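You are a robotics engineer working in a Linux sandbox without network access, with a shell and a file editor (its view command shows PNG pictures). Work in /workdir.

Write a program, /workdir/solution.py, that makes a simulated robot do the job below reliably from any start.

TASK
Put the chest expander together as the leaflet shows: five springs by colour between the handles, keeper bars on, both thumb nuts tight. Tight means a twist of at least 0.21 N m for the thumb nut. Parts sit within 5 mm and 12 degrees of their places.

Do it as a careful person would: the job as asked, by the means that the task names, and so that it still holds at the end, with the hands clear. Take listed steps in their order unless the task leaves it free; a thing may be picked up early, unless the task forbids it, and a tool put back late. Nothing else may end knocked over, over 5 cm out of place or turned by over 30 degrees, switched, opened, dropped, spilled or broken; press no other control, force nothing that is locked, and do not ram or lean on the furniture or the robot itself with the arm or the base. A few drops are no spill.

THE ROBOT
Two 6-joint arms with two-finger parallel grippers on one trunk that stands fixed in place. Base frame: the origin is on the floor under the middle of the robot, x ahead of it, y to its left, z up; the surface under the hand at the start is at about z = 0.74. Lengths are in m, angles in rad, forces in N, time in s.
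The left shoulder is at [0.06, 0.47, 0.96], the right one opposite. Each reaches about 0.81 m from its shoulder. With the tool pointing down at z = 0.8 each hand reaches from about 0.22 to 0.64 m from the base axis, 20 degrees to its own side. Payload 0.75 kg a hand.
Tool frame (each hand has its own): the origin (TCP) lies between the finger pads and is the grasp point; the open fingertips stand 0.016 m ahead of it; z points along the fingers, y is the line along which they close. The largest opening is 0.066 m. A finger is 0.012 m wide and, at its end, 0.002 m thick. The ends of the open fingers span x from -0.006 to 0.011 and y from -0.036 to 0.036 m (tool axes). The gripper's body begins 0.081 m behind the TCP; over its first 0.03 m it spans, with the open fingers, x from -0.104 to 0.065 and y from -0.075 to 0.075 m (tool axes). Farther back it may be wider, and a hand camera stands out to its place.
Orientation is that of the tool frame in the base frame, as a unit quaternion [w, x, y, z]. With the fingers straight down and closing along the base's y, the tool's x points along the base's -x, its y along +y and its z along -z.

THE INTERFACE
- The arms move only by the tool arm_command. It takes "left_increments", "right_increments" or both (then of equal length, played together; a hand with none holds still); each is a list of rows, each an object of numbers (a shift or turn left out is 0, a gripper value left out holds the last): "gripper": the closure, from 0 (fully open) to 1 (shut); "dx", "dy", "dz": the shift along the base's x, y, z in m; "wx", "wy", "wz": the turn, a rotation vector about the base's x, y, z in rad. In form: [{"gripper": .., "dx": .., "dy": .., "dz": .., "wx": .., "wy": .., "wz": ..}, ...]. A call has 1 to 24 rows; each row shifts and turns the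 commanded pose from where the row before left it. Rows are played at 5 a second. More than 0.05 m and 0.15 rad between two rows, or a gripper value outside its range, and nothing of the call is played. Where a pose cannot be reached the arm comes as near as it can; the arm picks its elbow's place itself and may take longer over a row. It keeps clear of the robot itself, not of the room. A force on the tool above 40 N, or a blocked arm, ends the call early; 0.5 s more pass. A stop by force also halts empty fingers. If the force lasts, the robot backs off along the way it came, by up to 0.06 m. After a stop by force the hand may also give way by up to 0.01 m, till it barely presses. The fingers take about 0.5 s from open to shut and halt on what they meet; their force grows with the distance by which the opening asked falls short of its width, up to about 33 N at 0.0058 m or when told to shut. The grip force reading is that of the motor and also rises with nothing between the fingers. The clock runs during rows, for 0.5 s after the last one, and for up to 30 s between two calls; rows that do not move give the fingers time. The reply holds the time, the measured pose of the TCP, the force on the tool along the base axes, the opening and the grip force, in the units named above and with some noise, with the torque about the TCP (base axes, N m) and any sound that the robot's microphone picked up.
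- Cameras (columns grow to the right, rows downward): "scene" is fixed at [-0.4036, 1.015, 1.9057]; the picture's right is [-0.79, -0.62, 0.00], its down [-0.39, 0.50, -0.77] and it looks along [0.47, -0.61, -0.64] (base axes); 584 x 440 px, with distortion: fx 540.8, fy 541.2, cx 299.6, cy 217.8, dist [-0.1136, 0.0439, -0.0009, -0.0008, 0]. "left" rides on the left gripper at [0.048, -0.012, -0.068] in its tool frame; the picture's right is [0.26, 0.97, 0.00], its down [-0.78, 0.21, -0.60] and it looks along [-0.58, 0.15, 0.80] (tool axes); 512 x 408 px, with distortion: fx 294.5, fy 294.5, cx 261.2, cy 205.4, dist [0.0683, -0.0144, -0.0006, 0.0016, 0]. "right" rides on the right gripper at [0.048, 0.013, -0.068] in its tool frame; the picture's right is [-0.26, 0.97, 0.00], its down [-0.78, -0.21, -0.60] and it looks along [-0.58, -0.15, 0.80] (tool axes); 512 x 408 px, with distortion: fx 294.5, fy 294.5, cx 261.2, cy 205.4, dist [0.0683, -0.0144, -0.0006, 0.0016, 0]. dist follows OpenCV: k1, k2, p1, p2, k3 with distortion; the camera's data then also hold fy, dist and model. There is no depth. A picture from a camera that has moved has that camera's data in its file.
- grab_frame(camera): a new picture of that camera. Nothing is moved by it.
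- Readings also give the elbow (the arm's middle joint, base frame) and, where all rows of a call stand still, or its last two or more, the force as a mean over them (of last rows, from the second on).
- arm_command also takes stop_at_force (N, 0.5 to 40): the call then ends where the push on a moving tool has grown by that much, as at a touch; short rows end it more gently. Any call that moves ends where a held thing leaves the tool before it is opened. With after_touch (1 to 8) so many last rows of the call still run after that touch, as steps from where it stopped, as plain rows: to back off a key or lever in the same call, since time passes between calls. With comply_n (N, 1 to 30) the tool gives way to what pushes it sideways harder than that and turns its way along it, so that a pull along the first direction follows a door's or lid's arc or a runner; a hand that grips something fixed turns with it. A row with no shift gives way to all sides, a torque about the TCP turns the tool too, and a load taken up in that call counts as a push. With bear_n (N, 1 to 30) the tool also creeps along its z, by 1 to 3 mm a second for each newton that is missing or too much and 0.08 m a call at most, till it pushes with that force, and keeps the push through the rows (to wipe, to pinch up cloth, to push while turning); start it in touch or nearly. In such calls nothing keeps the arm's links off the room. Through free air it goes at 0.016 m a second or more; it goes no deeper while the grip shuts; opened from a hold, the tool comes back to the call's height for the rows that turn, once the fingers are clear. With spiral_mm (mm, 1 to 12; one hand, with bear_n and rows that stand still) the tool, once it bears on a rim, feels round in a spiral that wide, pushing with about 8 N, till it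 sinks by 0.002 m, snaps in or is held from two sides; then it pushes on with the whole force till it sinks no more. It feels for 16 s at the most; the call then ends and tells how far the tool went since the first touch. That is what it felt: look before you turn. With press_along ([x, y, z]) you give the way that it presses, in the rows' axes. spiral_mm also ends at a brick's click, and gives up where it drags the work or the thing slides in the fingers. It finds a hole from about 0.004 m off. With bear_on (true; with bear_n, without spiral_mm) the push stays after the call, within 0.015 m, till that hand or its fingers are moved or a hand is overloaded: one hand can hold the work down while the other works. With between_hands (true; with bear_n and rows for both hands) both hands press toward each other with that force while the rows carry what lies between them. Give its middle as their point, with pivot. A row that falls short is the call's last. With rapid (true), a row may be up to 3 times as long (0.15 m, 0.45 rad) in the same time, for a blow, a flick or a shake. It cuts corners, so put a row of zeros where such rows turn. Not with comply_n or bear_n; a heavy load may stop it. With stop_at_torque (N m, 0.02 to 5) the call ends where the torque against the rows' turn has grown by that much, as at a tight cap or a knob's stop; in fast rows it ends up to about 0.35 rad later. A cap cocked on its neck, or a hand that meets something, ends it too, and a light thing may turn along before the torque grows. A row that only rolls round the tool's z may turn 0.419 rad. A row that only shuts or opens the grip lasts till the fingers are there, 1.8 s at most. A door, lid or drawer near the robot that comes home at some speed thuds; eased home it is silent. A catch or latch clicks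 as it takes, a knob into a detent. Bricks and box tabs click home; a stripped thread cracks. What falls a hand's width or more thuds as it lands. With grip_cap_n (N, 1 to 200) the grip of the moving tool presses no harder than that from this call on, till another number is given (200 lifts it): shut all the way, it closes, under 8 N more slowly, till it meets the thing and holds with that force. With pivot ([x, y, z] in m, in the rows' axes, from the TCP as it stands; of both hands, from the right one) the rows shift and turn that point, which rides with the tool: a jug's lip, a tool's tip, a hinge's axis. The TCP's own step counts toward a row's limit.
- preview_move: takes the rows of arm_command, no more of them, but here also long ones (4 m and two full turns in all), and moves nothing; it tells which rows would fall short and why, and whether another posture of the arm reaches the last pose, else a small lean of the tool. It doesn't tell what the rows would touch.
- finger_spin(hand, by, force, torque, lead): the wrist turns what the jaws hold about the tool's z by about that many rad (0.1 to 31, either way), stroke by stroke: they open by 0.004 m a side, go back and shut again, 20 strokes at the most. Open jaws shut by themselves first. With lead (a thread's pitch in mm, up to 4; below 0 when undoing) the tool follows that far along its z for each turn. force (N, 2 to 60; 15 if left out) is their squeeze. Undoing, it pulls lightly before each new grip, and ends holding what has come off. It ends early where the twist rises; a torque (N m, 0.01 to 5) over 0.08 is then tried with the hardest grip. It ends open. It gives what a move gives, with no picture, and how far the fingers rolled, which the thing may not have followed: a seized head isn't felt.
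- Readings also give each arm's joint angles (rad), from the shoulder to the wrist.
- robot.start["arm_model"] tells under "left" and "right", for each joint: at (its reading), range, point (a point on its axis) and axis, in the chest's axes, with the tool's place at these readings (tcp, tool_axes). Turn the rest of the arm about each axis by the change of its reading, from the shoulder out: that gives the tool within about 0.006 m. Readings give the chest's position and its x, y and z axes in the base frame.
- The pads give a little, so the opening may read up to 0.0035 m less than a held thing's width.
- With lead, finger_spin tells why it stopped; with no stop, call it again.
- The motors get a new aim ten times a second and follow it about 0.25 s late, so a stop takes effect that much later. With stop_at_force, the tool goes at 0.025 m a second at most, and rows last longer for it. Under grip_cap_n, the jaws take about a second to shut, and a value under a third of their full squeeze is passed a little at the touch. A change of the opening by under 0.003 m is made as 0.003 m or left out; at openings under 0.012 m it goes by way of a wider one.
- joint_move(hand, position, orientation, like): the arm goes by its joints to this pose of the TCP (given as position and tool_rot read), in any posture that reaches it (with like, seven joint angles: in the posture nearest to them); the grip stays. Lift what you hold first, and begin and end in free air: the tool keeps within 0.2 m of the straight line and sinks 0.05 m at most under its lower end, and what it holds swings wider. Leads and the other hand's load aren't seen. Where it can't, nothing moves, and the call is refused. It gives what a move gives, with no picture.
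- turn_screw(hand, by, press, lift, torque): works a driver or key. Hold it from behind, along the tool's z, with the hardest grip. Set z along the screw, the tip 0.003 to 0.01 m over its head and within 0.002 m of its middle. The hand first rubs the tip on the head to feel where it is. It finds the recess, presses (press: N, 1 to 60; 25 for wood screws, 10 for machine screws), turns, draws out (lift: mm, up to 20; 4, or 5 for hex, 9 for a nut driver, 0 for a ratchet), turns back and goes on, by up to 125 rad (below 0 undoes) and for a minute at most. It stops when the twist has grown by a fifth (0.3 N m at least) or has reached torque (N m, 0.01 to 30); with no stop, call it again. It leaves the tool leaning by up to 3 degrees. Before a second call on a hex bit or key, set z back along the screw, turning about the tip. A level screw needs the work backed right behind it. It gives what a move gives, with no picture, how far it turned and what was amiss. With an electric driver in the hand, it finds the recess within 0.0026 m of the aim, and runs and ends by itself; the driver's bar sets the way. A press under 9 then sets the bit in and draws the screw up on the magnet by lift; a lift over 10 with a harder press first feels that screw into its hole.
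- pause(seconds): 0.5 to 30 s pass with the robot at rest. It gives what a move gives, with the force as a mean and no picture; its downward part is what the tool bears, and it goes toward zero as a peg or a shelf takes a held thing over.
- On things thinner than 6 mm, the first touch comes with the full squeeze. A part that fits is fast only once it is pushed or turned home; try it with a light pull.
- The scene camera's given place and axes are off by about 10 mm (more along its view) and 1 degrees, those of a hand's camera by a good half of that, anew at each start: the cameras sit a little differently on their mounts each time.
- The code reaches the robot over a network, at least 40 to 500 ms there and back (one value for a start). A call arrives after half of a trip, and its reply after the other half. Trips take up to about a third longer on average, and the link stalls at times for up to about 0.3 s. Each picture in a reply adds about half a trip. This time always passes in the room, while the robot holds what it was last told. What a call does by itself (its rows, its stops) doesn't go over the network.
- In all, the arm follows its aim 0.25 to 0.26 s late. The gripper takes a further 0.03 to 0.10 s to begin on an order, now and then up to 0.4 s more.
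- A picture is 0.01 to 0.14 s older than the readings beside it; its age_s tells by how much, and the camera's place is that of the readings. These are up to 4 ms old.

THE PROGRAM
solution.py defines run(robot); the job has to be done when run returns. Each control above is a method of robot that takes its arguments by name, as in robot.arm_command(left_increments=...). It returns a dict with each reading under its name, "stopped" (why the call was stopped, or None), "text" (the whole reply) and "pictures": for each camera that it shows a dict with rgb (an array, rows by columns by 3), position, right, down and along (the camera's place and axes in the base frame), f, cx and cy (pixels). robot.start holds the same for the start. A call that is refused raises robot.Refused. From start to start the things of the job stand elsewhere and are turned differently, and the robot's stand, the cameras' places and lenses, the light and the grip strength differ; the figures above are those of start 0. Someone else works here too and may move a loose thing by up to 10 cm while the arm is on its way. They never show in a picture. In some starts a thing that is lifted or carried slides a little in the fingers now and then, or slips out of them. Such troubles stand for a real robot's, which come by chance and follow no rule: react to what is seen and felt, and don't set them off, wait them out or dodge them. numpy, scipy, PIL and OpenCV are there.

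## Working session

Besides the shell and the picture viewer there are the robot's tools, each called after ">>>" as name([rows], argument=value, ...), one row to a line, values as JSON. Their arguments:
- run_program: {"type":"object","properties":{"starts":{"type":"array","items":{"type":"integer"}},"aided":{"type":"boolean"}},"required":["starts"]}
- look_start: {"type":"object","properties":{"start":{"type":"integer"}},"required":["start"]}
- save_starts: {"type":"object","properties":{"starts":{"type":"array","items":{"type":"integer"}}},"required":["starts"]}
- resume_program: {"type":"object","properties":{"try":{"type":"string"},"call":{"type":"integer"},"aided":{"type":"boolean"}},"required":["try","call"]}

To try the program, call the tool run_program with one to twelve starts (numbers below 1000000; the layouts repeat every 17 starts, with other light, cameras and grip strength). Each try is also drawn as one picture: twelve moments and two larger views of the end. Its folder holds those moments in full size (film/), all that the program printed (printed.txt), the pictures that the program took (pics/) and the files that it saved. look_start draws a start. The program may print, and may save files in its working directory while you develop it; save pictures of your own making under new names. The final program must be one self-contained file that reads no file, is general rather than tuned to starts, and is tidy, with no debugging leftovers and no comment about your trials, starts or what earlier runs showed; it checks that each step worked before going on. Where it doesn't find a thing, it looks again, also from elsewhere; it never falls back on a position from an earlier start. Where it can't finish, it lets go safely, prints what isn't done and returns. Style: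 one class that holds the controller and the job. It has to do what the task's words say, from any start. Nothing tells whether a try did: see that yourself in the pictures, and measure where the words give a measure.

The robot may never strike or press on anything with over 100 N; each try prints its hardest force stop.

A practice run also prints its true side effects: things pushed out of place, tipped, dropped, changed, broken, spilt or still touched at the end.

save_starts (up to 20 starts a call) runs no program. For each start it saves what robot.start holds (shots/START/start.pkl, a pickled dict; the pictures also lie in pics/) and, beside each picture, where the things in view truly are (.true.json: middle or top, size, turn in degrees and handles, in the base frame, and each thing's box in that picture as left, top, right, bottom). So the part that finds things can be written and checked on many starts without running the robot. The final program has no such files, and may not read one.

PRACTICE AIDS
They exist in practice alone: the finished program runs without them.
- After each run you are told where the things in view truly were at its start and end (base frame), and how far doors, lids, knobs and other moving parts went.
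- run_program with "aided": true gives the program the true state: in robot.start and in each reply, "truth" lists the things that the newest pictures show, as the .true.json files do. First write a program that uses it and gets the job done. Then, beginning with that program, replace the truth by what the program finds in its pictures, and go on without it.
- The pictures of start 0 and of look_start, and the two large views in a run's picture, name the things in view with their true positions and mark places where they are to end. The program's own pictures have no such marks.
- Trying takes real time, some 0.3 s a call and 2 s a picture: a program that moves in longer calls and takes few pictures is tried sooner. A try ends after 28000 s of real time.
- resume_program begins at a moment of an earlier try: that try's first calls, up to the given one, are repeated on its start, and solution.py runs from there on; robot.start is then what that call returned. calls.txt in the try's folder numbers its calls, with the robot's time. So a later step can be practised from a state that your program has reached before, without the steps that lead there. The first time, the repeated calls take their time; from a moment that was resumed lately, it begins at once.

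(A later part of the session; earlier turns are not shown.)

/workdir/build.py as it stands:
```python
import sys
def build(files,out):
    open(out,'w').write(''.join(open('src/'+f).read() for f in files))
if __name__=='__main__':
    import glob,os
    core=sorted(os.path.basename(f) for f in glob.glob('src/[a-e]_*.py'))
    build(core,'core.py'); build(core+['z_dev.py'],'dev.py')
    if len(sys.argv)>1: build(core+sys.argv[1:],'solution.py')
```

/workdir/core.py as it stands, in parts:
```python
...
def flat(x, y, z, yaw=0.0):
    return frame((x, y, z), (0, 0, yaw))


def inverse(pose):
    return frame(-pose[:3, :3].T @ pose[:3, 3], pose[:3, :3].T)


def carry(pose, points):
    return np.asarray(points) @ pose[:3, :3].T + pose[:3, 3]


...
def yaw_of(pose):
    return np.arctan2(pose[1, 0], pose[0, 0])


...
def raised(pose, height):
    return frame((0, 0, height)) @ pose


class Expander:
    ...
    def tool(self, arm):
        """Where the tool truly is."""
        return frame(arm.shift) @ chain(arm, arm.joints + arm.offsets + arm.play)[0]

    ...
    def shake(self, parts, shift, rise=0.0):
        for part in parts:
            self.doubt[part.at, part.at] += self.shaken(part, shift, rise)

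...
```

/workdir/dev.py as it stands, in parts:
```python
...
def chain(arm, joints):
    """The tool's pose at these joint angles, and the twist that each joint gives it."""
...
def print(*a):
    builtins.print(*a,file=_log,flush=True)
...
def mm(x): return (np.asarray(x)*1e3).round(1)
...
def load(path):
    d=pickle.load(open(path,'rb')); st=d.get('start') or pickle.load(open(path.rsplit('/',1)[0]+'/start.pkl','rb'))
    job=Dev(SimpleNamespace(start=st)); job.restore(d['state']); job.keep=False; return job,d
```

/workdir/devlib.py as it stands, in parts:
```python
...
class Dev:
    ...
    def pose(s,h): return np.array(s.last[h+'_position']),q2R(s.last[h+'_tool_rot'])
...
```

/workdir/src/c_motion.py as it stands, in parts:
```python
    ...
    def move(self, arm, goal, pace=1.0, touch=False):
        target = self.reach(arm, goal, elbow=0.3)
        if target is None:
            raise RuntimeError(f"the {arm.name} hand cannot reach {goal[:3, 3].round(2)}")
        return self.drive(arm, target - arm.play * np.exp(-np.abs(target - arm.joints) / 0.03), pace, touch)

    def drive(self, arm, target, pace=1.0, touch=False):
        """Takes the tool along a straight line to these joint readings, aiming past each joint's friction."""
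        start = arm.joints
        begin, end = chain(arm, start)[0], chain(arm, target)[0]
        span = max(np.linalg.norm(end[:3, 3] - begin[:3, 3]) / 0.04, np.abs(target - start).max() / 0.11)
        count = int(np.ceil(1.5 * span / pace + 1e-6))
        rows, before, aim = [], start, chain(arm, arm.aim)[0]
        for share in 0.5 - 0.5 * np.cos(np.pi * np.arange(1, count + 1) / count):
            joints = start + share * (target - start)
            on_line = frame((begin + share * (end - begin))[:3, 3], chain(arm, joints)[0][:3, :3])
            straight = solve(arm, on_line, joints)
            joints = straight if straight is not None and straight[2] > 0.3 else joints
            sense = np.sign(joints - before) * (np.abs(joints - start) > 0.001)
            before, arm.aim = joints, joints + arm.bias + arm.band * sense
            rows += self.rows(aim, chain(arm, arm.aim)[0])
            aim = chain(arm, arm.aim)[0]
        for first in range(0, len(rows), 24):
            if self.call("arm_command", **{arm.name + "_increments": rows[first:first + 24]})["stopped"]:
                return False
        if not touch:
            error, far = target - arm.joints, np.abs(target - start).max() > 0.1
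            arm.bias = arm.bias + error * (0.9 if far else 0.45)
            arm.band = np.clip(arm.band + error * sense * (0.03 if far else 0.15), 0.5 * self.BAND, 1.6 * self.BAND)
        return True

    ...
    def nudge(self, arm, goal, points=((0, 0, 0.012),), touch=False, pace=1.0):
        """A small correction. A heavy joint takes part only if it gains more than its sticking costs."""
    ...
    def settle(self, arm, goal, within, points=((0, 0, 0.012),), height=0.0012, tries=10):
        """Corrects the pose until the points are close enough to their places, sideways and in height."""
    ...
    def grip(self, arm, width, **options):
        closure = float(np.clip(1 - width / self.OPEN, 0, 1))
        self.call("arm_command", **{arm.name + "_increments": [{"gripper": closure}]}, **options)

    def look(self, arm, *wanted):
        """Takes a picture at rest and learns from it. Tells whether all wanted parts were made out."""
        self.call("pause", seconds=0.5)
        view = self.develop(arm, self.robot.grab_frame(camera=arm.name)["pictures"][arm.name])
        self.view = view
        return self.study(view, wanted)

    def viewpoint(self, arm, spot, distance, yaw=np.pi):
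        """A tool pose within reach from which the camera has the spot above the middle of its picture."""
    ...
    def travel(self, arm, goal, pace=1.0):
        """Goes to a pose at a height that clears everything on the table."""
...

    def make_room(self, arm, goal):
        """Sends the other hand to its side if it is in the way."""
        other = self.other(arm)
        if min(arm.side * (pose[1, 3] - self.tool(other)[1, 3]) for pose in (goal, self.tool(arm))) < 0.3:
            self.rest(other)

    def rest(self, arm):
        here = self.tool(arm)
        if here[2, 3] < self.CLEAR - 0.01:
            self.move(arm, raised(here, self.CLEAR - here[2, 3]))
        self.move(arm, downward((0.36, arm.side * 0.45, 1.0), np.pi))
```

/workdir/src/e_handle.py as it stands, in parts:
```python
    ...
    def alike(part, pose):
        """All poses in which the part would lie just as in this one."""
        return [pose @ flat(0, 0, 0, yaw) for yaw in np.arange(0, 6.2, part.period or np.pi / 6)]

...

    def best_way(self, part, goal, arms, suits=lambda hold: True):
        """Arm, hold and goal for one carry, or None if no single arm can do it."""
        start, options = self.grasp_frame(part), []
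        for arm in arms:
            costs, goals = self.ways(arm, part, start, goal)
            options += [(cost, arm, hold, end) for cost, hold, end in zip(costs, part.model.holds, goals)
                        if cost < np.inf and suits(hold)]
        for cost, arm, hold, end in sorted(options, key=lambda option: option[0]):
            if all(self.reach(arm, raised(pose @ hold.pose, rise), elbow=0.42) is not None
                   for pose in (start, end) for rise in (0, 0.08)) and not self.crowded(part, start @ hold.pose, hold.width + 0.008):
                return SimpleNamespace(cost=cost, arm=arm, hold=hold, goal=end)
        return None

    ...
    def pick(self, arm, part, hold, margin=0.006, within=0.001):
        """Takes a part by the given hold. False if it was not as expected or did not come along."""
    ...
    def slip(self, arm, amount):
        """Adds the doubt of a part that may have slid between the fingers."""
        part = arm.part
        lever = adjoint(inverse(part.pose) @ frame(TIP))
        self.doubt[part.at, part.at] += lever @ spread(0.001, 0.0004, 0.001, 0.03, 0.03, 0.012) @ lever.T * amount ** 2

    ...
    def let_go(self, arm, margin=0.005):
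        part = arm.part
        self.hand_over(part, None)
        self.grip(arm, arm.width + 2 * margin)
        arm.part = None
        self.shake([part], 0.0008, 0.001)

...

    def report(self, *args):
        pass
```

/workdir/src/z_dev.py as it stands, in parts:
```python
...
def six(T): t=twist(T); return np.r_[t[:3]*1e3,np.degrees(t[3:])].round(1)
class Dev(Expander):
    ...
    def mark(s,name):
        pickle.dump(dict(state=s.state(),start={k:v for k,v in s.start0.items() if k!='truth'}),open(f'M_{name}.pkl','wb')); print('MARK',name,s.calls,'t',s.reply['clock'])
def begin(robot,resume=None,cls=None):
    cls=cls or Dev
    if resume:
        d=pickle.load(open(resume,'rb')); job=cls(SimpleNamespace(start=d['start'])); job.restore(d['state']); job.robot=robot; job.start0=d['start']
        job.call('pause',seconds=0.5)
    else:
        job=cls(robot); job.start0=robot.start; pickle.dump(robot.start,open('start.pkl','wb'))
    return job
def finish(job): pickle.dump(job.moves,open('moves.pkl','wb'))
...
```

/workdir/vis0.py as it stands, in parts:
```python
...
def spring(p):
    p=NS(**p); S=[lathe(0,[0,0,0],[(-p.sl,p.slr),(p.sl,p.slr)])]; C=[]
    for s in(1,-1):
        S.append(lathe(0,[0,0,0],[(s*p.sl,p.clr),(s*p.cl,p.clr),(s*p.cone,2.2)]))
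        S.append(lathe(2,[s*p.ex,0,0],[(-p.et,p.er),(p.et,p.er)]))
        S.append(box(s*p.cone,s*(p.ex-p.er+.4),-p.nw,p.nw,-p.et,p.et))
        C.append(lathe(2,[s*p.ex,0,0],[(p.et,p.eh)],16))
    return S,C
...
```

View /workdir/runs/010_start0/film.png

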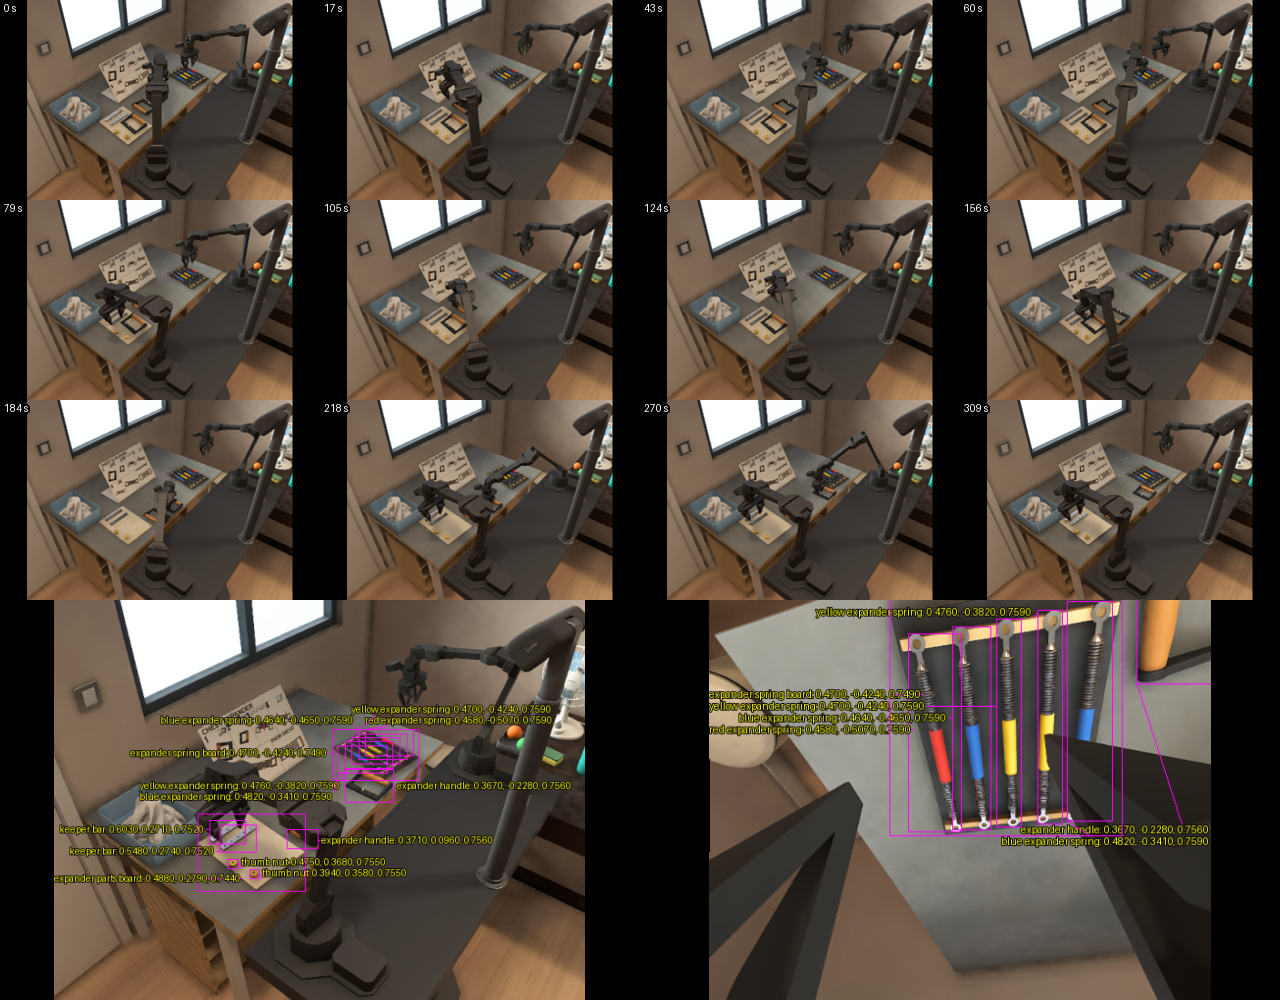

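```bash
cd /workdir && cat > tm.py <<'EOF'
import sys,pickle
from dev import *
job,d=load(sys.argv[1]+'/M_survey.pkl')
M=pickle.load(open(sys.argv[1]+'/moves.pkl','rb'))
for m in M[int(sys.argv[2]) if len(sys.argv)>2 else 0:]:
    arm=job.left if m['h']=='left' else job.right
    dq=m['target']-m['q0']; e=m['q']-m['target']
    P=lambda q: chain(arm,q)[0][:3,3]
    print(m['h'][0], 'want',np.round(dq*1e3).astype(int),'err',np.round(e*1e3,1),'| move',mm(P(m['target'])-P(m['q0'])),'err',mm(P(m['q'])-P(m['target'])),m['a'])
EOF
OMP_NUM_THREADS=1 python3 tm.py runs/010_start0 14
```

```text
r want [ 320  131 -367   21  248  125] err [ 3.5  4.6 -2.  -5.3 -1.  12.6] | move [-70.1 115.4  56.8] err [ 0.2  1.1 -1.3] (1.0, False)
r want [-947 -387  685    6 -301 -755] err [ -4.1 -10.7   5.9  10.    5.7  -8.2] | move [  66.4 -331.9  -62.7] err [-3.2  0.6  1.5] (1.0, False)
l want [  601  1070 -1109     0    19   539] err [  7.5 -19.4  54.1  -8.5 -34.9   9.5] | move [ 147.3 -330.2 -153.3] err [-5.4  1.  -5. ] (1.0, False)
l want [ -6  89  11   9 -98 -12] err [ 3.6  5.4 -3.5 -1.8 -0.1  3.4] | move [  4.1  -1.  -53. ] err [-1.  -1.4 -2.1] (1.0, False)
l want [ 0  0  0 -4 16  3] err [ 0.   0.   3.  -0.8 -1.1  2. ] | move [-2.1  2.6 -0.1] err [-0.4  0.5 -0.9] (1.0, False)
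l want [ -2  27  -2   6 -26  -6] err [-0.1 -0.5 -0.2  0.9 -0.2 -3. ] | move [  0.7  -0.5 -14.5] err [ 0.1 -0.2  0.4] (1.0, False)
l want [ 0  6  0 -1 -5  3] err [ 0.  -0.9  2.  -1.4 -7.3  2.3] | move [-0.1  0.2 -3.4] err [ 1.  -0.4 -0. ] (1.0, False)
l want [ 0  0  0  1  5 -2] err [ 0.  -2.   4.   0.6  6.9  1.4] | move [-1.   0.4 -0. ] err [-1.8  1.3 -0. ] (1.0, False)
l want [  0   0   0  -1 -11  -1] err [ 0.   2.  -2.   0.5 -8.1  1.4] | move [ 1.8 -1.2  0. ] err [ 1.4 -1.2 -0.5] (1.0, False)
l want [ 0  0  0 -1  9 -1] err [ 0.  -2.   2.  -3.5  2.9 -0.6] | move [-1.4  1.2 -0. ] err [-0.3  1.   0.5] (1.0, False)
l want [ 0  0  0  3 -4  1] err [ 0.   0.   0.   0.5  3.  -0.5] | move [ 0.2 -1.   0. ] err [-0.5  0.3 -0. ] (1.0, False)
l want [  0 -56 -12   0  68   1] err [ -1.   15.5 -10.6   0.2  -1.9  -0.7] | move [-0.2 -0.1 35. ] err [ 1.  -0.1 -5.8] (0.4, False)
l want [  0 -66 -58   0 125   1] err [ 0.   9.  -5.6  0.3  1.3  0.7] | move [-0.4 -0.  54.6] err [ 0.1 -0.1 -3.5] (0.7, False)
l want [ 142 -430  780   -3 -358  208] err [ -2.8  -1.9 -21.   -7.4  20.9   1.6] | move [-134.5   25.     3. ] err [ 4.1 -0.6  6.4] (0.7, False)
l want [   3   84   54    8 -136   -3] err [-0.8 -5.5 10.1  5.9 -8.6  0.7] | move [ -3.6   0.9 -51.9] err [-1.2  0.5  0.1] (0.7, False)
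l want [  0  76  -6  -3 -70  -4] err [-0.1  1.9 -0.8 -0.5  1.6  2.3] | move [  2.8  -1.6 -32.9] err [-0.2  0.3 -0.7] (0.5, False)
l want [ 0  7  0  1 -9 -3] err [  0.   -3.3   2.   -0.7 -10.   -4.3] | move [ 0.2 -0.3 -3.3] err [ 1.4 -1.2  1.1] (1.0, False)
l want [ 0  0  0  0 10  5] err [ 0.   0.   2.  -0.4  2.1 -6.8] | move [-1.4  1.3 -0.1] err [-0.8  0.9 -0.5] (1.0, False)
l want [ 0  0  0  1 -6  7] err [ 0.   0.   0.  -5.6 -2.1  7.2] | move [ 0.8 -0.9  0. ] err [ 0.9  0.3 -0. ] (1.0, False)
l want [ 0 10  0  6 -7 -8] err [ 0.  -7.5  1.  -2.9 -3.5  2.5] | move [-0.8 -0.3 -4.3] err [ 1.5 -1.   3.2] (1.0, True)
l want [  0 -63  -6   0  69   1] err [ 0.  -2.5 -2.4 -0.6 -3.4  4.4] | move [-0.4 -0.1 30. ] err [ 1.5 -1.4  1.8] (0.5, False)
l want [  0 -93 -33   0 125   1] err [ 0.   1.7 -6.4 -3.7  3.6  2.4] | move [-0.6 -0.2 50.1] err [ 1.3 -0.5  0.9] (1.0, False)
l want [-370 -111  195   -2  -65 -489] err [ -4.2  -3.8  -0.   18.2   5.6 -19.7] | move [ 60.  156.   -1.6] err [-1.  -0.9  1.7] (1.0, False)
l want [   3  127   34  -16 -163   19] err [ -1.2   2.3   4.    6.5  -0.7 -10.6] | move [  2.3   1.3 -60.3] err [-1.8  0.4 -1.8] (1.0, False)
l want [  0   4   0   7 -13  -5] err [ 0.   1.8  0.  -2.6 -1.   5.3] | move [ 1.4 -1.6 -1.7] err [ 0.   0.4 -0.7] (1.0, False)
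l want [  3  36  -3  -5 -29   3] err [ 2.1 -0.8 -0.3 -1.7 -0.3 -0.1] | move [  0.1  -0.4 -14.2] err [ 0.  -0.7  0.4] (1.0, False)
l want [ 0  8  0 -4 -6  7] err [ 0.  -0.3 -2.   0.2  4.2 -4.5] | move [-0.1  0.7 -3.4] err [ 0.  -0.1  0.5] (1.0, False)
l want [  0 -81  -9   1  89  -1] err [ 0.   0.6 -3.4 -0.5  4.9  4.7] | move [-0.3 -0.4 35.2] err [ 0.3 -0.1  0.5] (0.4, False)
l want [  0 -95 -33   1 126  -1] err [  0.    4.1 -11.   -0.6   7.6   3. ] | move [-0.2 -0.6 47.2] err [ 1.9 -0.8  1. ] (0.7, False)
l want [ 572  486 -874   -7  391  685] err [  5.6   0.8  30.8 -21.  -24.7  17.8] | move [ -81.9 -297.4   -0.5] err [-0.9  3.3 -9.5] (0.7, False)
l want [ -6  64  21  20 -92 -16] err [  5.6  -6.3  16.2  -2.5 -11.1   7.3] | move [  1.3  -3.4 -42. ] err [-3.1 -0.1 -1.1] (0.7, False)
l want [ -6  60  -7   3 -54  -8] err [ 1.8  2.4  0.2  2.4  6.5 -0.5] | move [  3.7  -0.4 -31.4] err [-2.2  0.8 -1.4] (0.5, False)
l want [  0   5   0  -7 -14   4] err [ 0.  -0.7 -4.  -2.8 -0.2  5.8] | move [ 2.1 -0.8 -2.7] err [ 1.2 -0.9  1.5] (1.0, False)
l want [ 0  0  0  3  7 -6] err [ 0.   0.   2.  -1.9  3.   0.7] | move [-1.2  0.9 -0. ] err [-0.4  1.2 -0.6] (1.0, False)
l want [  0   8   0   2 -14   0] err [ 0.  -6.   0.   2.2 -6.8 -1.5] | move [ 0.4 -1.2 -4.5] err [ 1.  -2.4  3.4] (1.0, True)
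l want [  0 -50  -5   0  56  -1] err [-1.   1.5 -6.5  1.7 -0.2  0.9] | move [-0.3  0.2 29.9] err [ 1.1 -1.3  1.1] (0.5, False)
l want [  0 -65 -46   0 112  -2] err [ 0.   2.2 -7.8  0.5 -1.6 -0.5] | move [-0.5  0.3 50. ] err [ 1.  -1.8  1.1] (1.0, False)
l want [ -938 -1040  1062    14    20  -936] err [ -7.4  -3.9 -40.8  21.2  38.8  -9.9] | move [  2.7 459.6 151.4] err [ 2.6 -2.1 13.4] (1.0, False)
r want [  933  1026 -1044   -13     7   941] err [  3.7  -4.2  29.6 -10.8 -25.4   3.4] | move [  20.5  442.  -149.4] err [-1.2 -1.9 -6.2] (1.0, False)
r want [ -4  16 -14  11  -2  -3] err [ 3.7 -2.6  3.9 -5.5 -3.4  5.4] | move [ 1.1  1.9 -4.7] err [-0.8  0.5  0.3] (1.0, False)
r want [   0   68   68    4 -131   -5] err [ -0.5  -9.9  25.5  -0.6 -17.1   4.1] | move [ -3.1  -2.6 -57.4] err [-1.2 -2.5 -1.7] (1.0, False)
r want [  0   0   0   0 -26  -6] err [ 0.   2.  -3.   0.4  8.9  4.1] | move [ 2.9  4.3 -0.2] err [-0.7 -1.  -0.2] (1.0, False)
r want [  0  36 -21  -2  -6  -3] err [-0.4  2.5 -8.7 -2.2 -1.2  0.3] | move [  0.7   0.9 -13.7] err [1.9 1.8 1. ] (1.0, False)
r want [ 0  7  0  3  5 -1] err [ 0.   3.8 -2.   2.7  8.8  1.1] | move [-1.9 -1.7 -3.9] err [-1.4 -1.3 -1.4] (1.0, False)
r want [ 0  0  0 -3 -9 -1] err [ 0.   2.   0.  -1.   2.2 -0.9] | move [ 1.5  1.2 -0.1] err [-0.3 -0.8 -1.1] (1.0, False)
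r want [ 0 -5  0  1  1  1] err [ 0.   2.7 -8.  -0.8  2.5 -0.9] | move [0.3 0.8 2.6] err [1.  1.2 0.7] (1.0, False)
r want [0 0 0 1 7 1] err [ 0.   0.   0.  -0.8 -5.2 -1. ] | move [-0.9 -1.1  0.1] err [ 0.7  0.8 -0.1] (1.0, False)
r want [0 0 0 1 5 1] err [ 0.   0.   0.  -0.8 -3.2 -1. ] | move [-0.7 -0.8  0.1] err [ 0.5  0.5 -0. ] (1.0, False)
r want [  0 -57 -10   0  68   0] err [  0.   18.2 -21.5   2.1  15.   -0.3] | move [ 0.1 -0.  34.9] err [-0.1  0.5 -4. ] (0.4, False)
r want [  0 -72 -60   0 133   1] err [-2.   0.5  1.3  0.3 -2.3 -0.7] | move [ 0.2 -0.  58.2] err [ 0.9 -0.5 -0.7] (0.7, False)
r want [-226 -481  866  -10 -398 -230] err [  3.   -7.6 -24.7   3.3  18.8   2.8] | move [  -6.4 -177.3    0.9] err [3.1 5.3 9.3] (0.7, False)
r want [  -3  104   61   -4 -152   -2] err [-1.   1.  10.9  1.8 -8.3 -5. ] | move [ -3.5  -5.1 -58.5] err [-2.  -2.  -2.8] (0.7, False)
r want [  3  71  -1  -2 -78   5] err [-0.8  4.4  0.7 -0.3  4.8  0.1] | move [  1.6   3.2 -29.5] err [-1.2 -1.8 -1.9] (0.5, False)
r want [  0   5   0   2 -15  -2] err [0.  2.3 0.  3.5 2.1 0.5] | move [ 1.2  1.7 -2.1] err [-1.  -0.2 -0.9] (1.0, False)
r want [ 0  0  0 -4 -4  0] err [ 0.   0.   0.   1.7  1.3 -2.5] | move [ 1.   0.2 -0. ] err [-0.4 -0.   0. ] (1.0, False)
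r want [ 0  6  0 -2 -7  2] err [  0.   -6.1   2.   -0.2 -10.7  -2.5] | move [ 0.3  0.  -2.6] err [1.8 1.7 2. ] (1.0, True)
r want [  0 -68  -6   0  74   0] err [ -0.  -12.7  -2.    3.8   4.5  -4.7] | move [ 0.3 -0.2 29.9] err [1.  1.8 5.7] (0.5, False)
r want [  0 -99 -35   0 134   0] err [-2.  -1.2  0.5 -2.3 -3.3  0.4] | move [ 0.5 -0.2 49.9] err [ 1.3 -0.4  0.4] (1.0, False)
r want [-45  83 -96   7  40 -39] err [-2.6  2.2  1.7  3.6 -3.6  1.6] | move [ 24.7  -2.  -11.4] err [ 0.2 -0.5 -1.4] (1.0, False)
r want [   4  105   43   -2 -149   -1] err [ 1.  -4.4 -0.6  0.2  2.2 -0.8] | move [ -2.9  -0.1 -56.9] err [0.2 0.7 2.1] (1.0, False)
r want [  0  10   0  -1 -15   2] err [ 0.   3.7  0.   1.4  0.5 -2. ] | move [ 0.9  0.5 -4.6] err [-0.7 -0.3 -1.6] (1.0, False)
r want [ -1  29   2   0 -35   1] err [ 0.6  0.6 -0.6 -1.9 -1.7 -0.5] | move [  0.7   0.4 -13.4] err [ 0.4  0.3 -0.1] (1.0, False)
r want [ 0  7  0  0 -4  2] err [ 0.   2.4  0.  -0.5  3.2 -1.9] | move [-0.4 -0.2 -2.9] err [-0.8 -0.8 -1. ] (1.0, False)
r want [ 0  0  0  0 -6  2] err [ 0.   0.   0.  -0.5 -1.3  3.1] | move [ 0.8  0.8 -0.1] err [ 0.2  0.1 -0. ] (1.0, False)
r want [ 0  0  0  0  1 -3] err [ 0.   0.   0.  -1.5 -1.3  0.8] | move [-0.2 -0.1  0. ] err [ 0.3  0.  -0. ] (1.0, False)
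r want [ 0  0  0  1  1 -1] err [ 0.   0.   0.   6.6  5.7 -2.3] | move [-0.3 -0.   0. ] err [-1.5 -0.   0. ] (1.0, False)
r want [ 0  0  0 -7 -6  2] err [ 0.   0.   0.   3.9 -0.3 -2.4] | move [ 1.5 -0.  -0. ] err [-0.3  0.5 -0. ] (1.0, False)
r want [  0 -77  -6   0  82   1] err [ 0.1  3.6  4.9  0.5 -3.4 -0.7] | move [ 0.3 -0.3 35.1] err [-1.5 -1.1 -2.7] (0.4, False)
r want [  7 -20   8 -13   6  10] err [-2.3  0.2 -1.5  0.8 -6.2 -7. ] | move [-1.5  0.1  6.9] err [1.9 0.5 0.2] (0.7, False)
r want [  2  73  10  -2 -76   8] err [-2.4 -1.4  2.5 -0.3 -4.2 -2.8] | move [ -2.1  -0.3 -34.2] err [ 0.8 -0.7  0. ] (0.5, False)
r want [ 0  9  0  7 -9 -4] err [ 2.   2.7  0.  -4.9  3.5  4.1] | move [-0.8  0.7 -4.1] err [-1.  -0.7 -1.1] (1.0, False)
r want [ 0  0  0 -1 -6  2] err [ 0.   2.   0.   5.7  1.1 -4.8] | move [ 1.   0.8 -0.1] err [-1.   0.2 -0.9] (1.0, False)
r want [ 0 -5  0 -6  2  5] err [ 0.   2.8  0.  -5.1 -0.6  2.1] | move [ 1.1 -0.2  2.1] err [ 0.2 -0.8 -1.2] (1.0, False)
r want [ 0  0  0  5 -2 -2] err [0.  0.  0.  1.  1.1 4. ] | move [-0.2  0.8 -0. ] err [-0.3 -0.   0. ] (1.0, False)
r want [ 0  5  0 -1 -6 -4] err [ 0.  -5.3 -1.   1.2  0.5  1.8] | move [ 0.3  0.1 -2.3] err [0.9 1.  2.5] (1.0, True)
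r want [  0 -67  -4   0  71  -1] err [  0.1  -0.5 -10.   -0.3  11.4   0.5] | move [ 0.2 -0.3 30. ] err [1.4 1.1 2.5] (0.5, False)
r want [  0 -97 -30   1 127  -1] err [ 0.1  2.2 -9.9 -0.7  3.7 -0.9] | move [ 0.3 -0.4 50.1] err [2.  1.6 1.5] (1.0, False)
r want [-654 -628  286   10  357 -654] err [ -7.9 -11.1  -7.    5.9  11.4  -6.9] | move [ -38.6 -267.5  158.5] err [-0.9 -1.2  5.3] (1.0, False)
```

```bash
cd /workdir && cat > tm2.py <<'EOF'
import sys,pickle
from dev import *
M=pickle.load(open(sys.argv[1]+'/moves.pkl','rb'))
for h in('left','right'):
  prev=None
  for m in M[14:]:
    if m['h']!=h: continue
    if prev is not None:
        print(h[0],'daim',np.round((m['aim']-prev['aim'])*1e3,0).astype(int),'dq',np.round((m['q']-m['q0'])*1e3,0).astype(int),'q-aim',np.round((m['q']-m['aim'])*1e3,1),'drift',np.round((m['q0']-prev['q'])*1e3).astype(int),m['a'])
    prev=m
EOF
OMP_NUM_THREADS=1 python3 tm2.py runs/010_start0
```

```text
l daim [ -13   91    7   10 -105  -13] dq [ -2  94   7   7 -98  -9] q-aim [  4.1 -21.   47.8   4.2 -15.1  -1.2] drift [ 0  4 -7  0  2  2] (1.0, False)
l daim [  4  -8   9 -10   5   7] dq [ 0  0  3 -5 15  5] q-aim [ -1.6 -11.4  41.6   8.9 -22.5  -4.6] drift [ -2   2   0   0 -17  -1] (1.0, False)
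l daim [ -6  38 -11  10 -33  -9] dq [ -2  26  -2   7 -26  -9] q-aim [  2.5 -23.7  50.4   5.6 -15.7  -4.9] drift [0 0 0 0 0 0] (1.0, False)
l daim [ 4  6 11 -2 -5  4] dq [  0   5   2  -2 -12   5] q-aim [ -1.7 -24.4  41.9   6.  -22.9  -4.2] drift [0 0 0 0 0 0] (1.0, False)
l daim [  0 -12   1   3   6  -4] dq [ 0 -2  4  2 12 -1] q-aim [ -1.7 -14.   44.8   5.1 -17.3  -1. ] drift [0 0 0 0 0 0] (1.0, False)
l daim [  0  -1   2  -2 -10  -1] dq [  0   2  -2   0 -19   0] q-aim [ -1.7 -10.9  40.6   7.5 -26.   -0.2] drift [0 0 0 0 0 0] (1.0, False)
l daim [ 0  1 -1  0  7 -1] dq [ 0 -2  2 -4 12 -2] q-aim [ -1.7 -14.   43.7   3.8 -20.7  -1.3] drift [0 0 0 0 0 0] (1.0, False)
l daim [ 0 -1  1  4 -4  2] dq [ 0  0  0  4 -1  0] q-aim [ -1.7 -12.9  42.6   4.1 -17.3  -3.5] drift [0 0 0 0 0 0] (1.0, False)
l daim [  0 -68 -23   1  68  -4] dq [ -1 -40 -23   0  66   0] q-aim [ -2.7  14.6  42.6   6.1 -23.3  -3.9] drift [ 0  0  0  3 -4 -4] (0.4, False)
l daim [ -1 -60 -65   0 126   3] dq [  0 -57 -64   0 126   2] q-aim [ -2.1  17.4  41.2   6.3 -21.2  -4.6] drift [ 0  0 -2  0  2  0] (0.7, False)
l daim [ 146 -429  797   -5 -361  208] dq [ 139 -432  759  -10 -337  210] q-aim [-9.2 14.8  2.8  0.8  3.  -3.1] drift [0 0 0 0 0 0] (0.7, False)
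l daim [   3  113   52   11 -135   -6] dq [   2   79   64   14 -145   -2] q-aim [ -9.7 -19.7  14.4   3.7  -7.1   1. ] drift [0 0 0 0 0 0] (0.7, False)
l daim [ -2  78 -22  -6 -72  -4] dq [  0  78  -7  -4 -68  -2] q-aim [ -5.4 -17.4  31.2   6.   -4.9   3.2] drift [ 2  2  2  0 -2  0] (0.5, False)
l daim [ 0  8  9  2 -8 -2] dq [  0   4   2   0 -19  -7] q-aim [ -5.4 -21.5  24.5   3.9 -15.5  -2. ] drift [0 0 0 0 0 0] (1.0, False)
l daim [  0 -16   1   0   8   6] dq [ 0  0  2  0 12 -2] q-aim [ -5.4  -5.2  25.4   4.  -11.2 -10. ] drift [0 0 0 0 0 0] (1.0, False)
l daim [ 0  0  1  0 -7  4] dq [ 0  0  0 -5 -8 14] q-aim [ -5.4  -5.2  24.3  -1.4 -12.5  -0.1] drift [0 0 0 0 0 0] (1.0, False)
l daim [ 0 24  0  4 -9 -8] dq [  0   2   1   3 -11  -5] q-aim [ -5.4 -27.7  25.3  -2.8 -14.8   2.5] drift [0 0 0 0 0 0] (1.0, True)
l daim [  0 -98 -14  -5  68   5] dq [  0 -66  -8  -1  66   5] q-aim [ -5.3   7.2  31.    1.1 -16.7   2.8] drift [0 3 0 0 0 0] (0.5, False)
l daim [  0 -94 -36  -3 130   0] dq [  0 -91 -39  -4 129   3] q-aim [ -5.3   9.9  25.5  -2.3 -11.8   2.8] drift [ 0  0 -2 -2  6 -3] (1.0, False)
l daim [-372 -115  211   -4  -64 -491] dq [-374 -115  195   16  -59 -509] q-aim [ -5.2   6.    8.9  17.8  -3.6 -15.6] drift [ 2 -4 -1  0  3  0] (1.0, False)
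l daim [  11  154   36  -17 -163   20] dq [   2  129   38  -10 -164    8] q-aim [-14.6 -20.5  12.9  23.   -4.8 -27.3] drift [ 0 -1  2 -2  0  0] (1.0, False)
l daim [ -4   5  -6   8 -17  -4] dq [  0   6   0   4 -14   0] q-aim [-10.2 -18.9  21.   15.5  -5.7 -17.6] drift [ 0  1  2 -4 -4  6] (1.0, False)
l daim [  7  37 -11 -12 -29  10] dq [  5  35  -3  -7 -29   3] q-aim [-12.4 -20.4  29.1  20.1  -5.6 -25.1] drift [0 0 0 0 0 0] (1.0, False)
l daim [-3  8  8 -5 -6  7] dq [ 0  8 -2 -4 -2  2] q-aim [ -9.3 -20.3  18.8  21.   -1.3 -29.6] drift [0 0 0 0 0 0] (1.0, False)
l daim [   0 -107  -18    3   92   -3] dq [  0 -80 -12   0  94   4] q-aim [ -9.3   9.1  24.8  18.   -2.1 -19.7] drift [ 0  2  0  0 -3  3] (0.4, False)
l daim [  0 -95 -36   0 130   2] dq [  0 -91 -44   0 134   2] q-aim [ -9.3  12.9  15.2  17.7   3.5 -19.4] drift [ 0  0 -2  0  2  0] (0.7, False)
l daim [ 576  516 -875   -9  391  689] dq [ 578  487 -843  -28  366  703] q-aim [ -7.6 -15.7  46.7  -0.9 -21.7  -5.1] drift [0 0 0 0 0 0] (0.7, False)
l daim [-13  64  40  23 -97 -21] dq [   0   58   37   18 -103   -9] q-aim [  5.2 -22.1  44.   -5.4 -27.6   6.4] drift [0 0 0 0 0 0] (0.7, False)
l daim [ -4  57 -11   2 -60  -5] dq [ -4  62  -7   5 -47  -8] q-aim [  4.8 -17.2  49.7  -2.  -15.7   3. ] drift [ 0  0  2  0 -1  0] (0.5, False)
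l daim [  6   6   6 -10 -11  12] dq [  0   4  -4 -10 -14  10] q-aim [ -0.8 -18.9  39.6  -2.2 -18.6   1.4] drift [0 0 0 0 0 0] (1.0, False)
l daim [  0 -16  -2   5  11  -9] dq [ 0  0  2  1 10 -5] q-aim [ -0.8  -3.3  43.8  -5.9 -19.3   5.7] drift [0 0 0 0 0 0] (1.0, False)
l daim [  0  23   1   1 -16   3] dq [  0   2   0   4 -21  -2] q-aim [ -0.8 -24.6  42.7  -2.9 -24.4   0.8] drift [0 0 0 0 0 0] (1.0, True)
l daim [  0 -86 -11   1  50  -2] dq [ -1 -49 -12   2  56   0] q-aim [ -1.8  13.3  42.2  -1.7 -20.8   3.3] drift [ 0  1  0  0 -2  0] (0.5, False)
l daim [ -1 -73 -49   1 101  -4] dq [  0 -63 -54   1 110  -2] q-aim [ -1.3  14.9  37.   -2.  -22.2   5.4] drift [  0  -8   0   0 -10   0] (1.0, False)
l daim [ -943 -1040  1057    16    20  -937] dq [ -945 -1044  1021    35    59  -946] q-aim [-3.7 10.9 -3.2 17.4 16.6 -4.5] drift [ 0  0 -4  0  0 -1] (1.0, False)
r daim [-953 -385  701    1 -307 -759] dq [-951 -398  691   16 -295 -763] q-aim [  0.7 -13.2  -6.3  15.   11.4  -7.1] drift [ 2  2 -1  0  0  0] (1.0, False)
r daim [  932  1032 -1056   -10    13   937] dq [  937  1022 -1014   -24   -18   944] q-aim [ -3.6 -16.6  39.1   3.5 -20.9  -7.6] drift [-9  7  3  3 -1 -7] (1.0, False)
r daim [-11  15 -12  14 -11  -7] dq [  0  13 -10   5  -5   2] q-aim [  7.8 -18.9  41.   -5.9 -15.3   1.9] drift [0 0 0 0 0 0] (1.0, False)
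r daim [   4   68   87    8 -139   -5] dq [   0   58   94    3 -148   -1] q-aim [  1.3 -27.8  45.7  -4.3 -31.1   3.8] drift [-3  1 -2  7 -7 -2] (1.0, False)
r daim [  0  -9  -7   0 -24  -6] dq [  0   2  -3   0 -17  -2] q-aim [  1.4 -11.3  49.8  -0.6 -21.    7.6] drift [0 5 0 4 3 0] (1.0, False)
r daim [  0  50 -32  -5  -2  -2] dq [  0  38 -30  -4  -7  -3] q-aim [  1.  -23.7  51.5   0.1 -26.1   6.2] drift [0 0 0 0 0 0] (1.0, False)
r daim [ 0  8  4  8 11 -1] dq [ 0 11 -2  6 14  0] q-aim [  1.2 -20.9  45.5  -2.  -22.9   7.2] drift [0 0 0 0 0 0] (1.0, False)
r daim [  0 -11  -1  -7  -9  -1] dq [ 0  2  0 -4 -7 -2] q-aim [  1.2  -7.6  46.6   0.7 -20.7   5.9] drift [0 0 0 0 0 0] (1.0, False)
r daim [  0 -16   0   3   3   4] dq [ 0 -2 -8  0  3  0] q-aim [  1.2   6.9  38.6  -2.  -21.2   1.6] drift [0 0 0 0 0 0] (1.0, False)
r daim [ 0 14 -4  0 11  0] dq [0 0 0 0 2 0] q-aim [  1.2  -7.4  43.   -2.3 -29.8   1.2] drift [0 0 0 0 0 0] (1.0, False)
r daim [0 0 0 0 3 0] dq [0 0 0 0 2 0] q-aim [  1.2  -7.4  43.   -2.7 -30.9   0.7] drift [0 0 0 0 0 0] (1.0, False)
r daim [  0 -70 -18  -1  67   0] dq [  0 -39 -32   2  83   0] q-aim [  1.2  24.1  29.   -0.1 -14.6   1. ] drift [0 0 0 0 0 0] (0.4, False)
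r daim [  0 -66 -71   1 141   1] dq [ -2 -72 -59   0 131   0] q-aim [ -0.8  17.2  39.4  -1.  -22.9   0.4] drift [ 0 -1 -2  0  2  0] (0.7, False)
r daim [-231 -481  875  -13 -400 -234] dq [-223 -489  841   -7 -379 -227] q-aim [ 7.   9.7  5.1  4.6 -1.8  7.1] drift [0 0 0 0 0 0] (0.7, False)
r daim [  -3  135   59   -4 -150   -2] dq [  -4  105   72   -2 -160   -7] q-aim [  5.7 -20.4  17.7   6.1 -11.4   1.9] drift [0 0 0 0 0 0] (0.7, False)
r daim [ 10  75  -5  -2 -78  12] dq [  2  75   0  -2 -73   5] q-aim [ -4.3 -16.1  22.9   5.7  -6.1  -5. ] drift [-2  4  0  0  0  0] (0.5, False)
r daim [ -5   6   0   7 -13 -10] dq [  0   7   0   6 -13  -2] q-aim [  0.8 -15.6  22.4   4.6  -5.9   2.7] drift [0 0 0 0 0 0] (1.0, False)
r daim [  0 -14   0  -6  -4   3] dq [ 0  0  0 -2 -3 -3] q-aim [ 0.8 -1.7 22.4  8.6 -5.4 -3.7] drift [0 0 0 0 0 0] (1.0, False)
r daim [ 0 21  0 -1 -7  5] dq [  0   0   2  -2 -18   0] q-aim [  0.8 -22.6  24.4   7.7 -16.7  -8.5] drift [0 0 0 0 0 0] (1.0, True)
r daim [   0 -104   -8    2   71   -7] dq [  0 -81  -8   4  79  -5] q-aim [ 0.8  0.3 25.7  9.6 -6.6 -7. ] drift [0 0 1 0 2 0] (0.5, False)
r daim [   0 -105  -38   -2  136   -5] dq [  -2 -100  -35   -2  131    0] q-aim [ -1.2   4.2  26.9   5.3 -11.7  -4. ] drift [ 0 -1 -2 -4  0 -2] (1.0, False)
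r daim [-50 105 -98   9  44 -42] dq [-48  85 -94  11  36 -37] q-aim [  1.2 -19.1  28.6   7.  -15.1   1.3] drift [ 0 -3 -2  0  5  0] (1.0, False)
r daim [  12  110   47   -4 -152   -2] dq [   5  101   42   -2 -147   -2] q-aim [ -5.6 -24.4  17.    8.8  -6.4  -0.1] drift [ 0  4 -7  0  4 -1] (1.0, False)
r daim [ -4  13  -3  -1 -12  10] dq [  0  14   0   0 -14   0] q-aim [ -1.3 -20.5  22.2  10.3  -6.  -10. ] drift [0 3 2 0 2 0] (1.0, False)
r daim [ -1  31   7   2 -35  -5] dq [  0  30   1  -2 -37   0] q-aim [ -0.7 -21.4  16.4   6.   -7.9  -5.5] drift [0 0 0 0 0 0] (1.0, False)
r daim [ 0  7 -6 -1 -5  6] dq [ 0  9  0  0 -1  0] q-aim [ -1.  -19.1  21.9   6.5  -4.  -11.3] drift [0 0 0 0 0 0] (1.0, False)
r daim [  0 -11   0   0  -4   1] dq [ 0  0  0  0 -7  5] q-aim [-1.  -8.5 21.9  6.3 -6.6 -7.5] drift [0 0 0 0 0 0] (1.0, False)
r daim [  0   0   0   0   6 -10] dq [ 0  0  0 -1  0 -2] q-aim [ -1.   -8.5  21.9   5.1 -12.9   0.3] drift [0 0 0 0 0 0] (1.0, False)
r daim [0 0 0 2 1 4] dq [ 0  0  0  8  7 -3] q-aim [-1.  -8.5 21.9 10.7 -6.7 -6.6] drift [0 0 0 0 0 0] (1.0, False)
r daim [ 0  0  0 -7 -8  5] dq [ 0  0  0 -3 -6  0] q-aim [ -1.   -8.5  21.9  14.2  -5.1 -11.9] drift [0 0 0 0 0 0] (1.0, False)
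r daim [  0 -88 -11   3  83  -5] dq [  0 -73  -1   0  79   0] q-aim [ -0.9   6.7  32.2  11.1 -12.5  -7.1] drift [ 0  0  0  0 -3  0] (0.4, False)
r daim [ 12 -19  18 -15   6  14] dq [  5 -20   7 -12   0   3] q-aim [ -7.7   5.4  16.7  13.7 -17.3 -18.2] drift [ 0  0 -4  0  1  0] (0.7, False)
r daim [  1  98   9  -1 -85   4] dq [  0  72  12  -2 -80   5] q-aim [ -9.1 -20.3  19.7  13.1 -12.3 -17.4] drift [0 0 0 0 0 0] (0.5, False)
r daim [ -6   9  -5  11 -10 -15] dq [ 2 12  0  2 -5  0] q-aim [ -1.1 -17.1  24.6   4.   -7.1  -2.1] drift [0 0 0 0 0 0] (1.0, False)
r daim [  1 -11   0  -6  -5  14] dq [ 0  2  0  5 -5 -3] q-aim [ -2.2  -4.2  24.6  14.6  -7.4 -18.8] drift [0 0 0 0 0 0] (1.0, False)
r daim [  0 -16   0  -6   9   2] dq [  0  -2   0 -11   1   7] q-aim [ -2.2   9.4  24.6   9.2 -14.9 -14.1] drift [0 0 0 0 0 0] (1.0, False)
r daim [  0  13   0   7  -9 -10] dq [ 0  0  0  6 -1  2] q-aim [-2.2 -4.1 24.6  8.  -7.1 -2. ] drift [0 0 0 0 0 0] (1.0, False)
r daim [ 0 18  0 -5 -6 -2] dq [ 0  0 -1  0 -6 -2] q-aim [ -2.2 -21.7  23.6  12.7  -7.2  -2. ] drift [0 0 0 0 0 0] (1.0, True)
r daim [  0 -93 -11   3  76   4] dq [  0 -67 -14   0  82   0] q-aim [-2.1  7.8 20.5  9.2 -2.7 -8.1] drift [ 0  4  0  0 -1 -2] (0.5, False)
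r daim [  0 -98 -35  -2 133  -6] dq [  0 -95 -40   0 131  -2] q-aim [-2.1 10.2 15.   8.7 -3.6 -4.5] drift [ 0 -1  0 -2  1  0] (1.0, False)
r daim [-659 -628  285    8  357 -654] dq [-662 -639  279   16  368 -661] q-aim [ -5.   -1.    8.9  16.7   7.6 -11.3] drift [0 0 0 0 0 0] (1.0, False)
```

```bash
cd /workdir && sed -i 's/src\/\[a-e\]_/src\/[a-f]_/' build.py && python3 - <<'EOF'
import re
p='src/c_motion.py'; s=open(p).read()
old=s[s.index('    def make_room'):s.index('    def rest(')]
new='''    def make_room(self, arm, goal):
        """Sends the other hand to its side if it is in the way."""
        other = self.other(arm)
        gaps = np.linspace(self.tool(arm)[:2, 3], goal[:2, 3], 9) - self.tool(other)[:2, 3]
        if np.linalg.norm(gaps, axis=1).min() < 0.28 or (arm.side * gaps[:, 1]).min() < 0.12:
            self.rest(other)

'''
s=s.replace(old,new).replace('(0.9 if far else 0.45)','(0.9 if far else 0.3)'); open(p,'w').write(s)
p='src/e_handle.py'; s=open(p).read()
s=s.replace('suits=lambda hold: True','suits=lambda tool: True').replace('if cost < np.inf and suits(hold)]','if cost < np.inf and suits(end @ hold.pose)]')
s=s.replace('''
    def report(self, *args):
        pass


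''','')
open(p,'w').write(s)
EOF
cat > src/f_job.py <<'EOF'

    # --------------------------------------------------------------------------------- the job

    def gaps(self, part, goal, marks):
        """How far these points of a part are from where the goal, in its nearest form, would have them."""
        place = self.place(part)
        if not part.period:
            return carry(place, marks) - carry(goal, marks)
        return min((carry(place, marks) - carry(pose, marks) for pose in self.alike(part, goal)), key=np.linalg.norm)

    def seat(self, spring):
        """The spring's pose with both eyes down on their pegs, x toward the left handle."""
        y = 0.028 * (self.springs.index(spring) - 2)
        left, right = (carry(handle.pose, (0, side * y, 0.0105)) for handle, side in zip(self.handles, (1, -1)))
        return flat(*(left + right) / 2, np.arctan2(*(left - right)[1::-1]))

    def watch(self, arm, distance=0.2):
        """Points an arm's camera at the pegs of its handle from outside."""
        handle = self.handles[self.arms.index(arm)]
        self.travel(arm, self.viewpoint(arm, carry(handle.pose, (0, 0, 0.02)), distance, yaw_of(handle.pose) + np.pi))

    def hang(self, spring):
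        """Lowers the held spring with both eyes over their pegs."""
        arm, eyes = self.right, np.array([(-0.12, 0, 0), (0.12, 0, 0)])
        top = 0.0225 if spring is self.springs[2] else 0.0113
        turned = flat(0, 0, 0, 0 if spring.pose[0, 0] < 0 else np.pi)

        def goal(rise):
            return raised(self.seat(spring), rise) @ turned @ inverse(spring.pose)

        def observe(what):
            seen = [self.look(eye, spring, handle) for eye, handle in zip(self.arms, self.handles)]
            self.report(what, spring, seen, mm(self.gaps(spring, self.seat(spring), eyes)).ravel(), six(spring.pose @ arm.hold.pose), mm(arm.width))
            return self.gaps(spring, self.seat(spring), eyes)

        self.travel(arm, goal(top + 0.025), pace=0.6)
        self.slip(arm, 0.5)
        observe("over")
        for _ in range(4):
            self.move(arm, goal(top + 0.007), pace=0.5)
            observe("near")
            for _ in range(4):
                self.settle(arm, goal(top + 0.003), 0.0007, carry(spring.pose, eyes))
                if np.linalg.norm(observe("hover")[:, :2], axis=1).max() < 0.001:
                    break
            self.nudge(arm, goal(0.002), carry(spring.pose, eyes), touch=True, pace=0.3)
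            self.report("lowered", spring, mm(self.gaps(spring, self.seat(spring), eyes)).ravel())
            self.slip(arm, 0.5)
            gaps = observe("down")
            if np.linalg.norm(gaps[:, :2], axis=1).max() < 0.003 and gaps[:, 2].max() < top - 0.003:
                break
        self.let_go(arm, 0.004)
        self.shake([spring], 0.0005, 0.002)
        self.move(arm, raised(self.tool(arm), 0.03), pace=0.4)
        self.grip(arm, self.OPEN)
        seen = [self.look(eye, spring, handle) for eye, handle in zip(self.arms, self.handles)]
        self.report("hung", spring, seen, mm(self.gaps(spring, self.seat(spring), eyes)).ravel())

    def put_spring(self, spring):
        for _ in range(4):
            seat = self.seat(spring)
            way = self.best_way(spring, seat, [self.right], lambda tool: (inverse(seat) @ tool)[0, 3] < 0)
            if self.pick(self.right, spring, way.hold):
                return self.hang(spring)

    def report(self, *args):
        pass


EOF
cat > src/x3.py <<'EOF'
def run(robot):
    s=begin(robot,'/workdir/runs/010_start0/M_B.pkl'); s.keep=True
    try:
        A,B=s.handles
        s.rest(s.right)
        s.watch(s.left); s.look(s.left,A,B); print(six(inverse(A.pose)@B.pose))
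        for k in (2,1):
            s.put_spring(s.springs[k]); s.mark('S%d'%k)
        s.rest(s.right)
    except Exception: traceback.print_exc()
    finish(s)
EOF
python3 build.py z_dev.py x3.py; tail -5 runs/010_start0/calls.txt | cut -c1-200
```

```text
178 301.5 s arm_command
179 302.9 s arm_command
180 304.5 s pause
181 305.0 s grab_frame
182 309.0 s arm_command
```

>>> resume_program(try="010_start0", call=181)

```text
start 0: the program ran to its end; ended at 490 s after 116 calls; force stops 0; side effects: none; picture: runs/011_start0/film.png
truly, at the start (base frame, m): expander handle middle [0.5, 0.074, 0.756], turned -95.0 degrees; expander handle middle [0.44, 0.247, 0.764], turned 82.0 degrees; yellow expander spring middle [0.476, -0.382, 0.759], turned -8.0 degrees; blue expander spring middle [0.482, -0.341, 0.759], turned -8.0 degrees; red expander spring middle [0.458, -0.507, 0.759], turned -8.0 degrees; blue expander spring middle [0.464, -0.465, 0.759], turned -8.0 degrees; yellow expander spring middle [0.47, -0.424, 0.759], turned -8.0 degrees; keeper bar middle [0.548, 0.274, 0.752], turned -4.0 degrees; keeper bar middle [0.603, 0.271, 0.752], turned -4.0 degrees; thumb nut middle [0.394, 0.358, 0.755], turned -94.0 degrees; thumb nut middle [0.475, 0.368, 0.755], turned -136.0 degrees; expander parts board middle [0.488, 0.279, 0.744], turned -94.0 degrees; expander spring board middle [0.47, -0.424, 0.749], turned -98.0 degrees
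truly, at the end (base frame, m): expander handle middle [0.371, 0.098, 0.756], turned -90.0 degrees; expander handle middle [0.367, -0.228, 0.756], turned 90.0 degrees; yellow expander spring middle [0.476, -0.382, 0.759], turned -8.0 degrees; blue expander spring middle [0.482, -0.341, 0.759], turned -8.0 degrees; red expander spring middle [0.369, -0.065, 0.751], turned 89.0 degrees; blue expander spring middle [0.34, -0.066, 0.751], turned 89.0 degrees; yellow expander spring middle [0.47, -0.424, 0.759], turned -8.0 degrees; keeper bar middle [0.548, 0.274, 0.752], turned -4.0 degrees; keeper bar middle [0.603, 0.271, 0.752], turned -4.0 degrees; thumb nut middle [0.394, 0.358, 0.755], turned -94.0 degrees; thumb nut middle [0.475, 0.368, 0.755], turned -136.0 degrees; expander spring board middle [0.47, -0.424, 0.749], turned -98.0 degrees; expander parts board middle [0.488, 0.279, 0.744], turned -94.0 degrees
```

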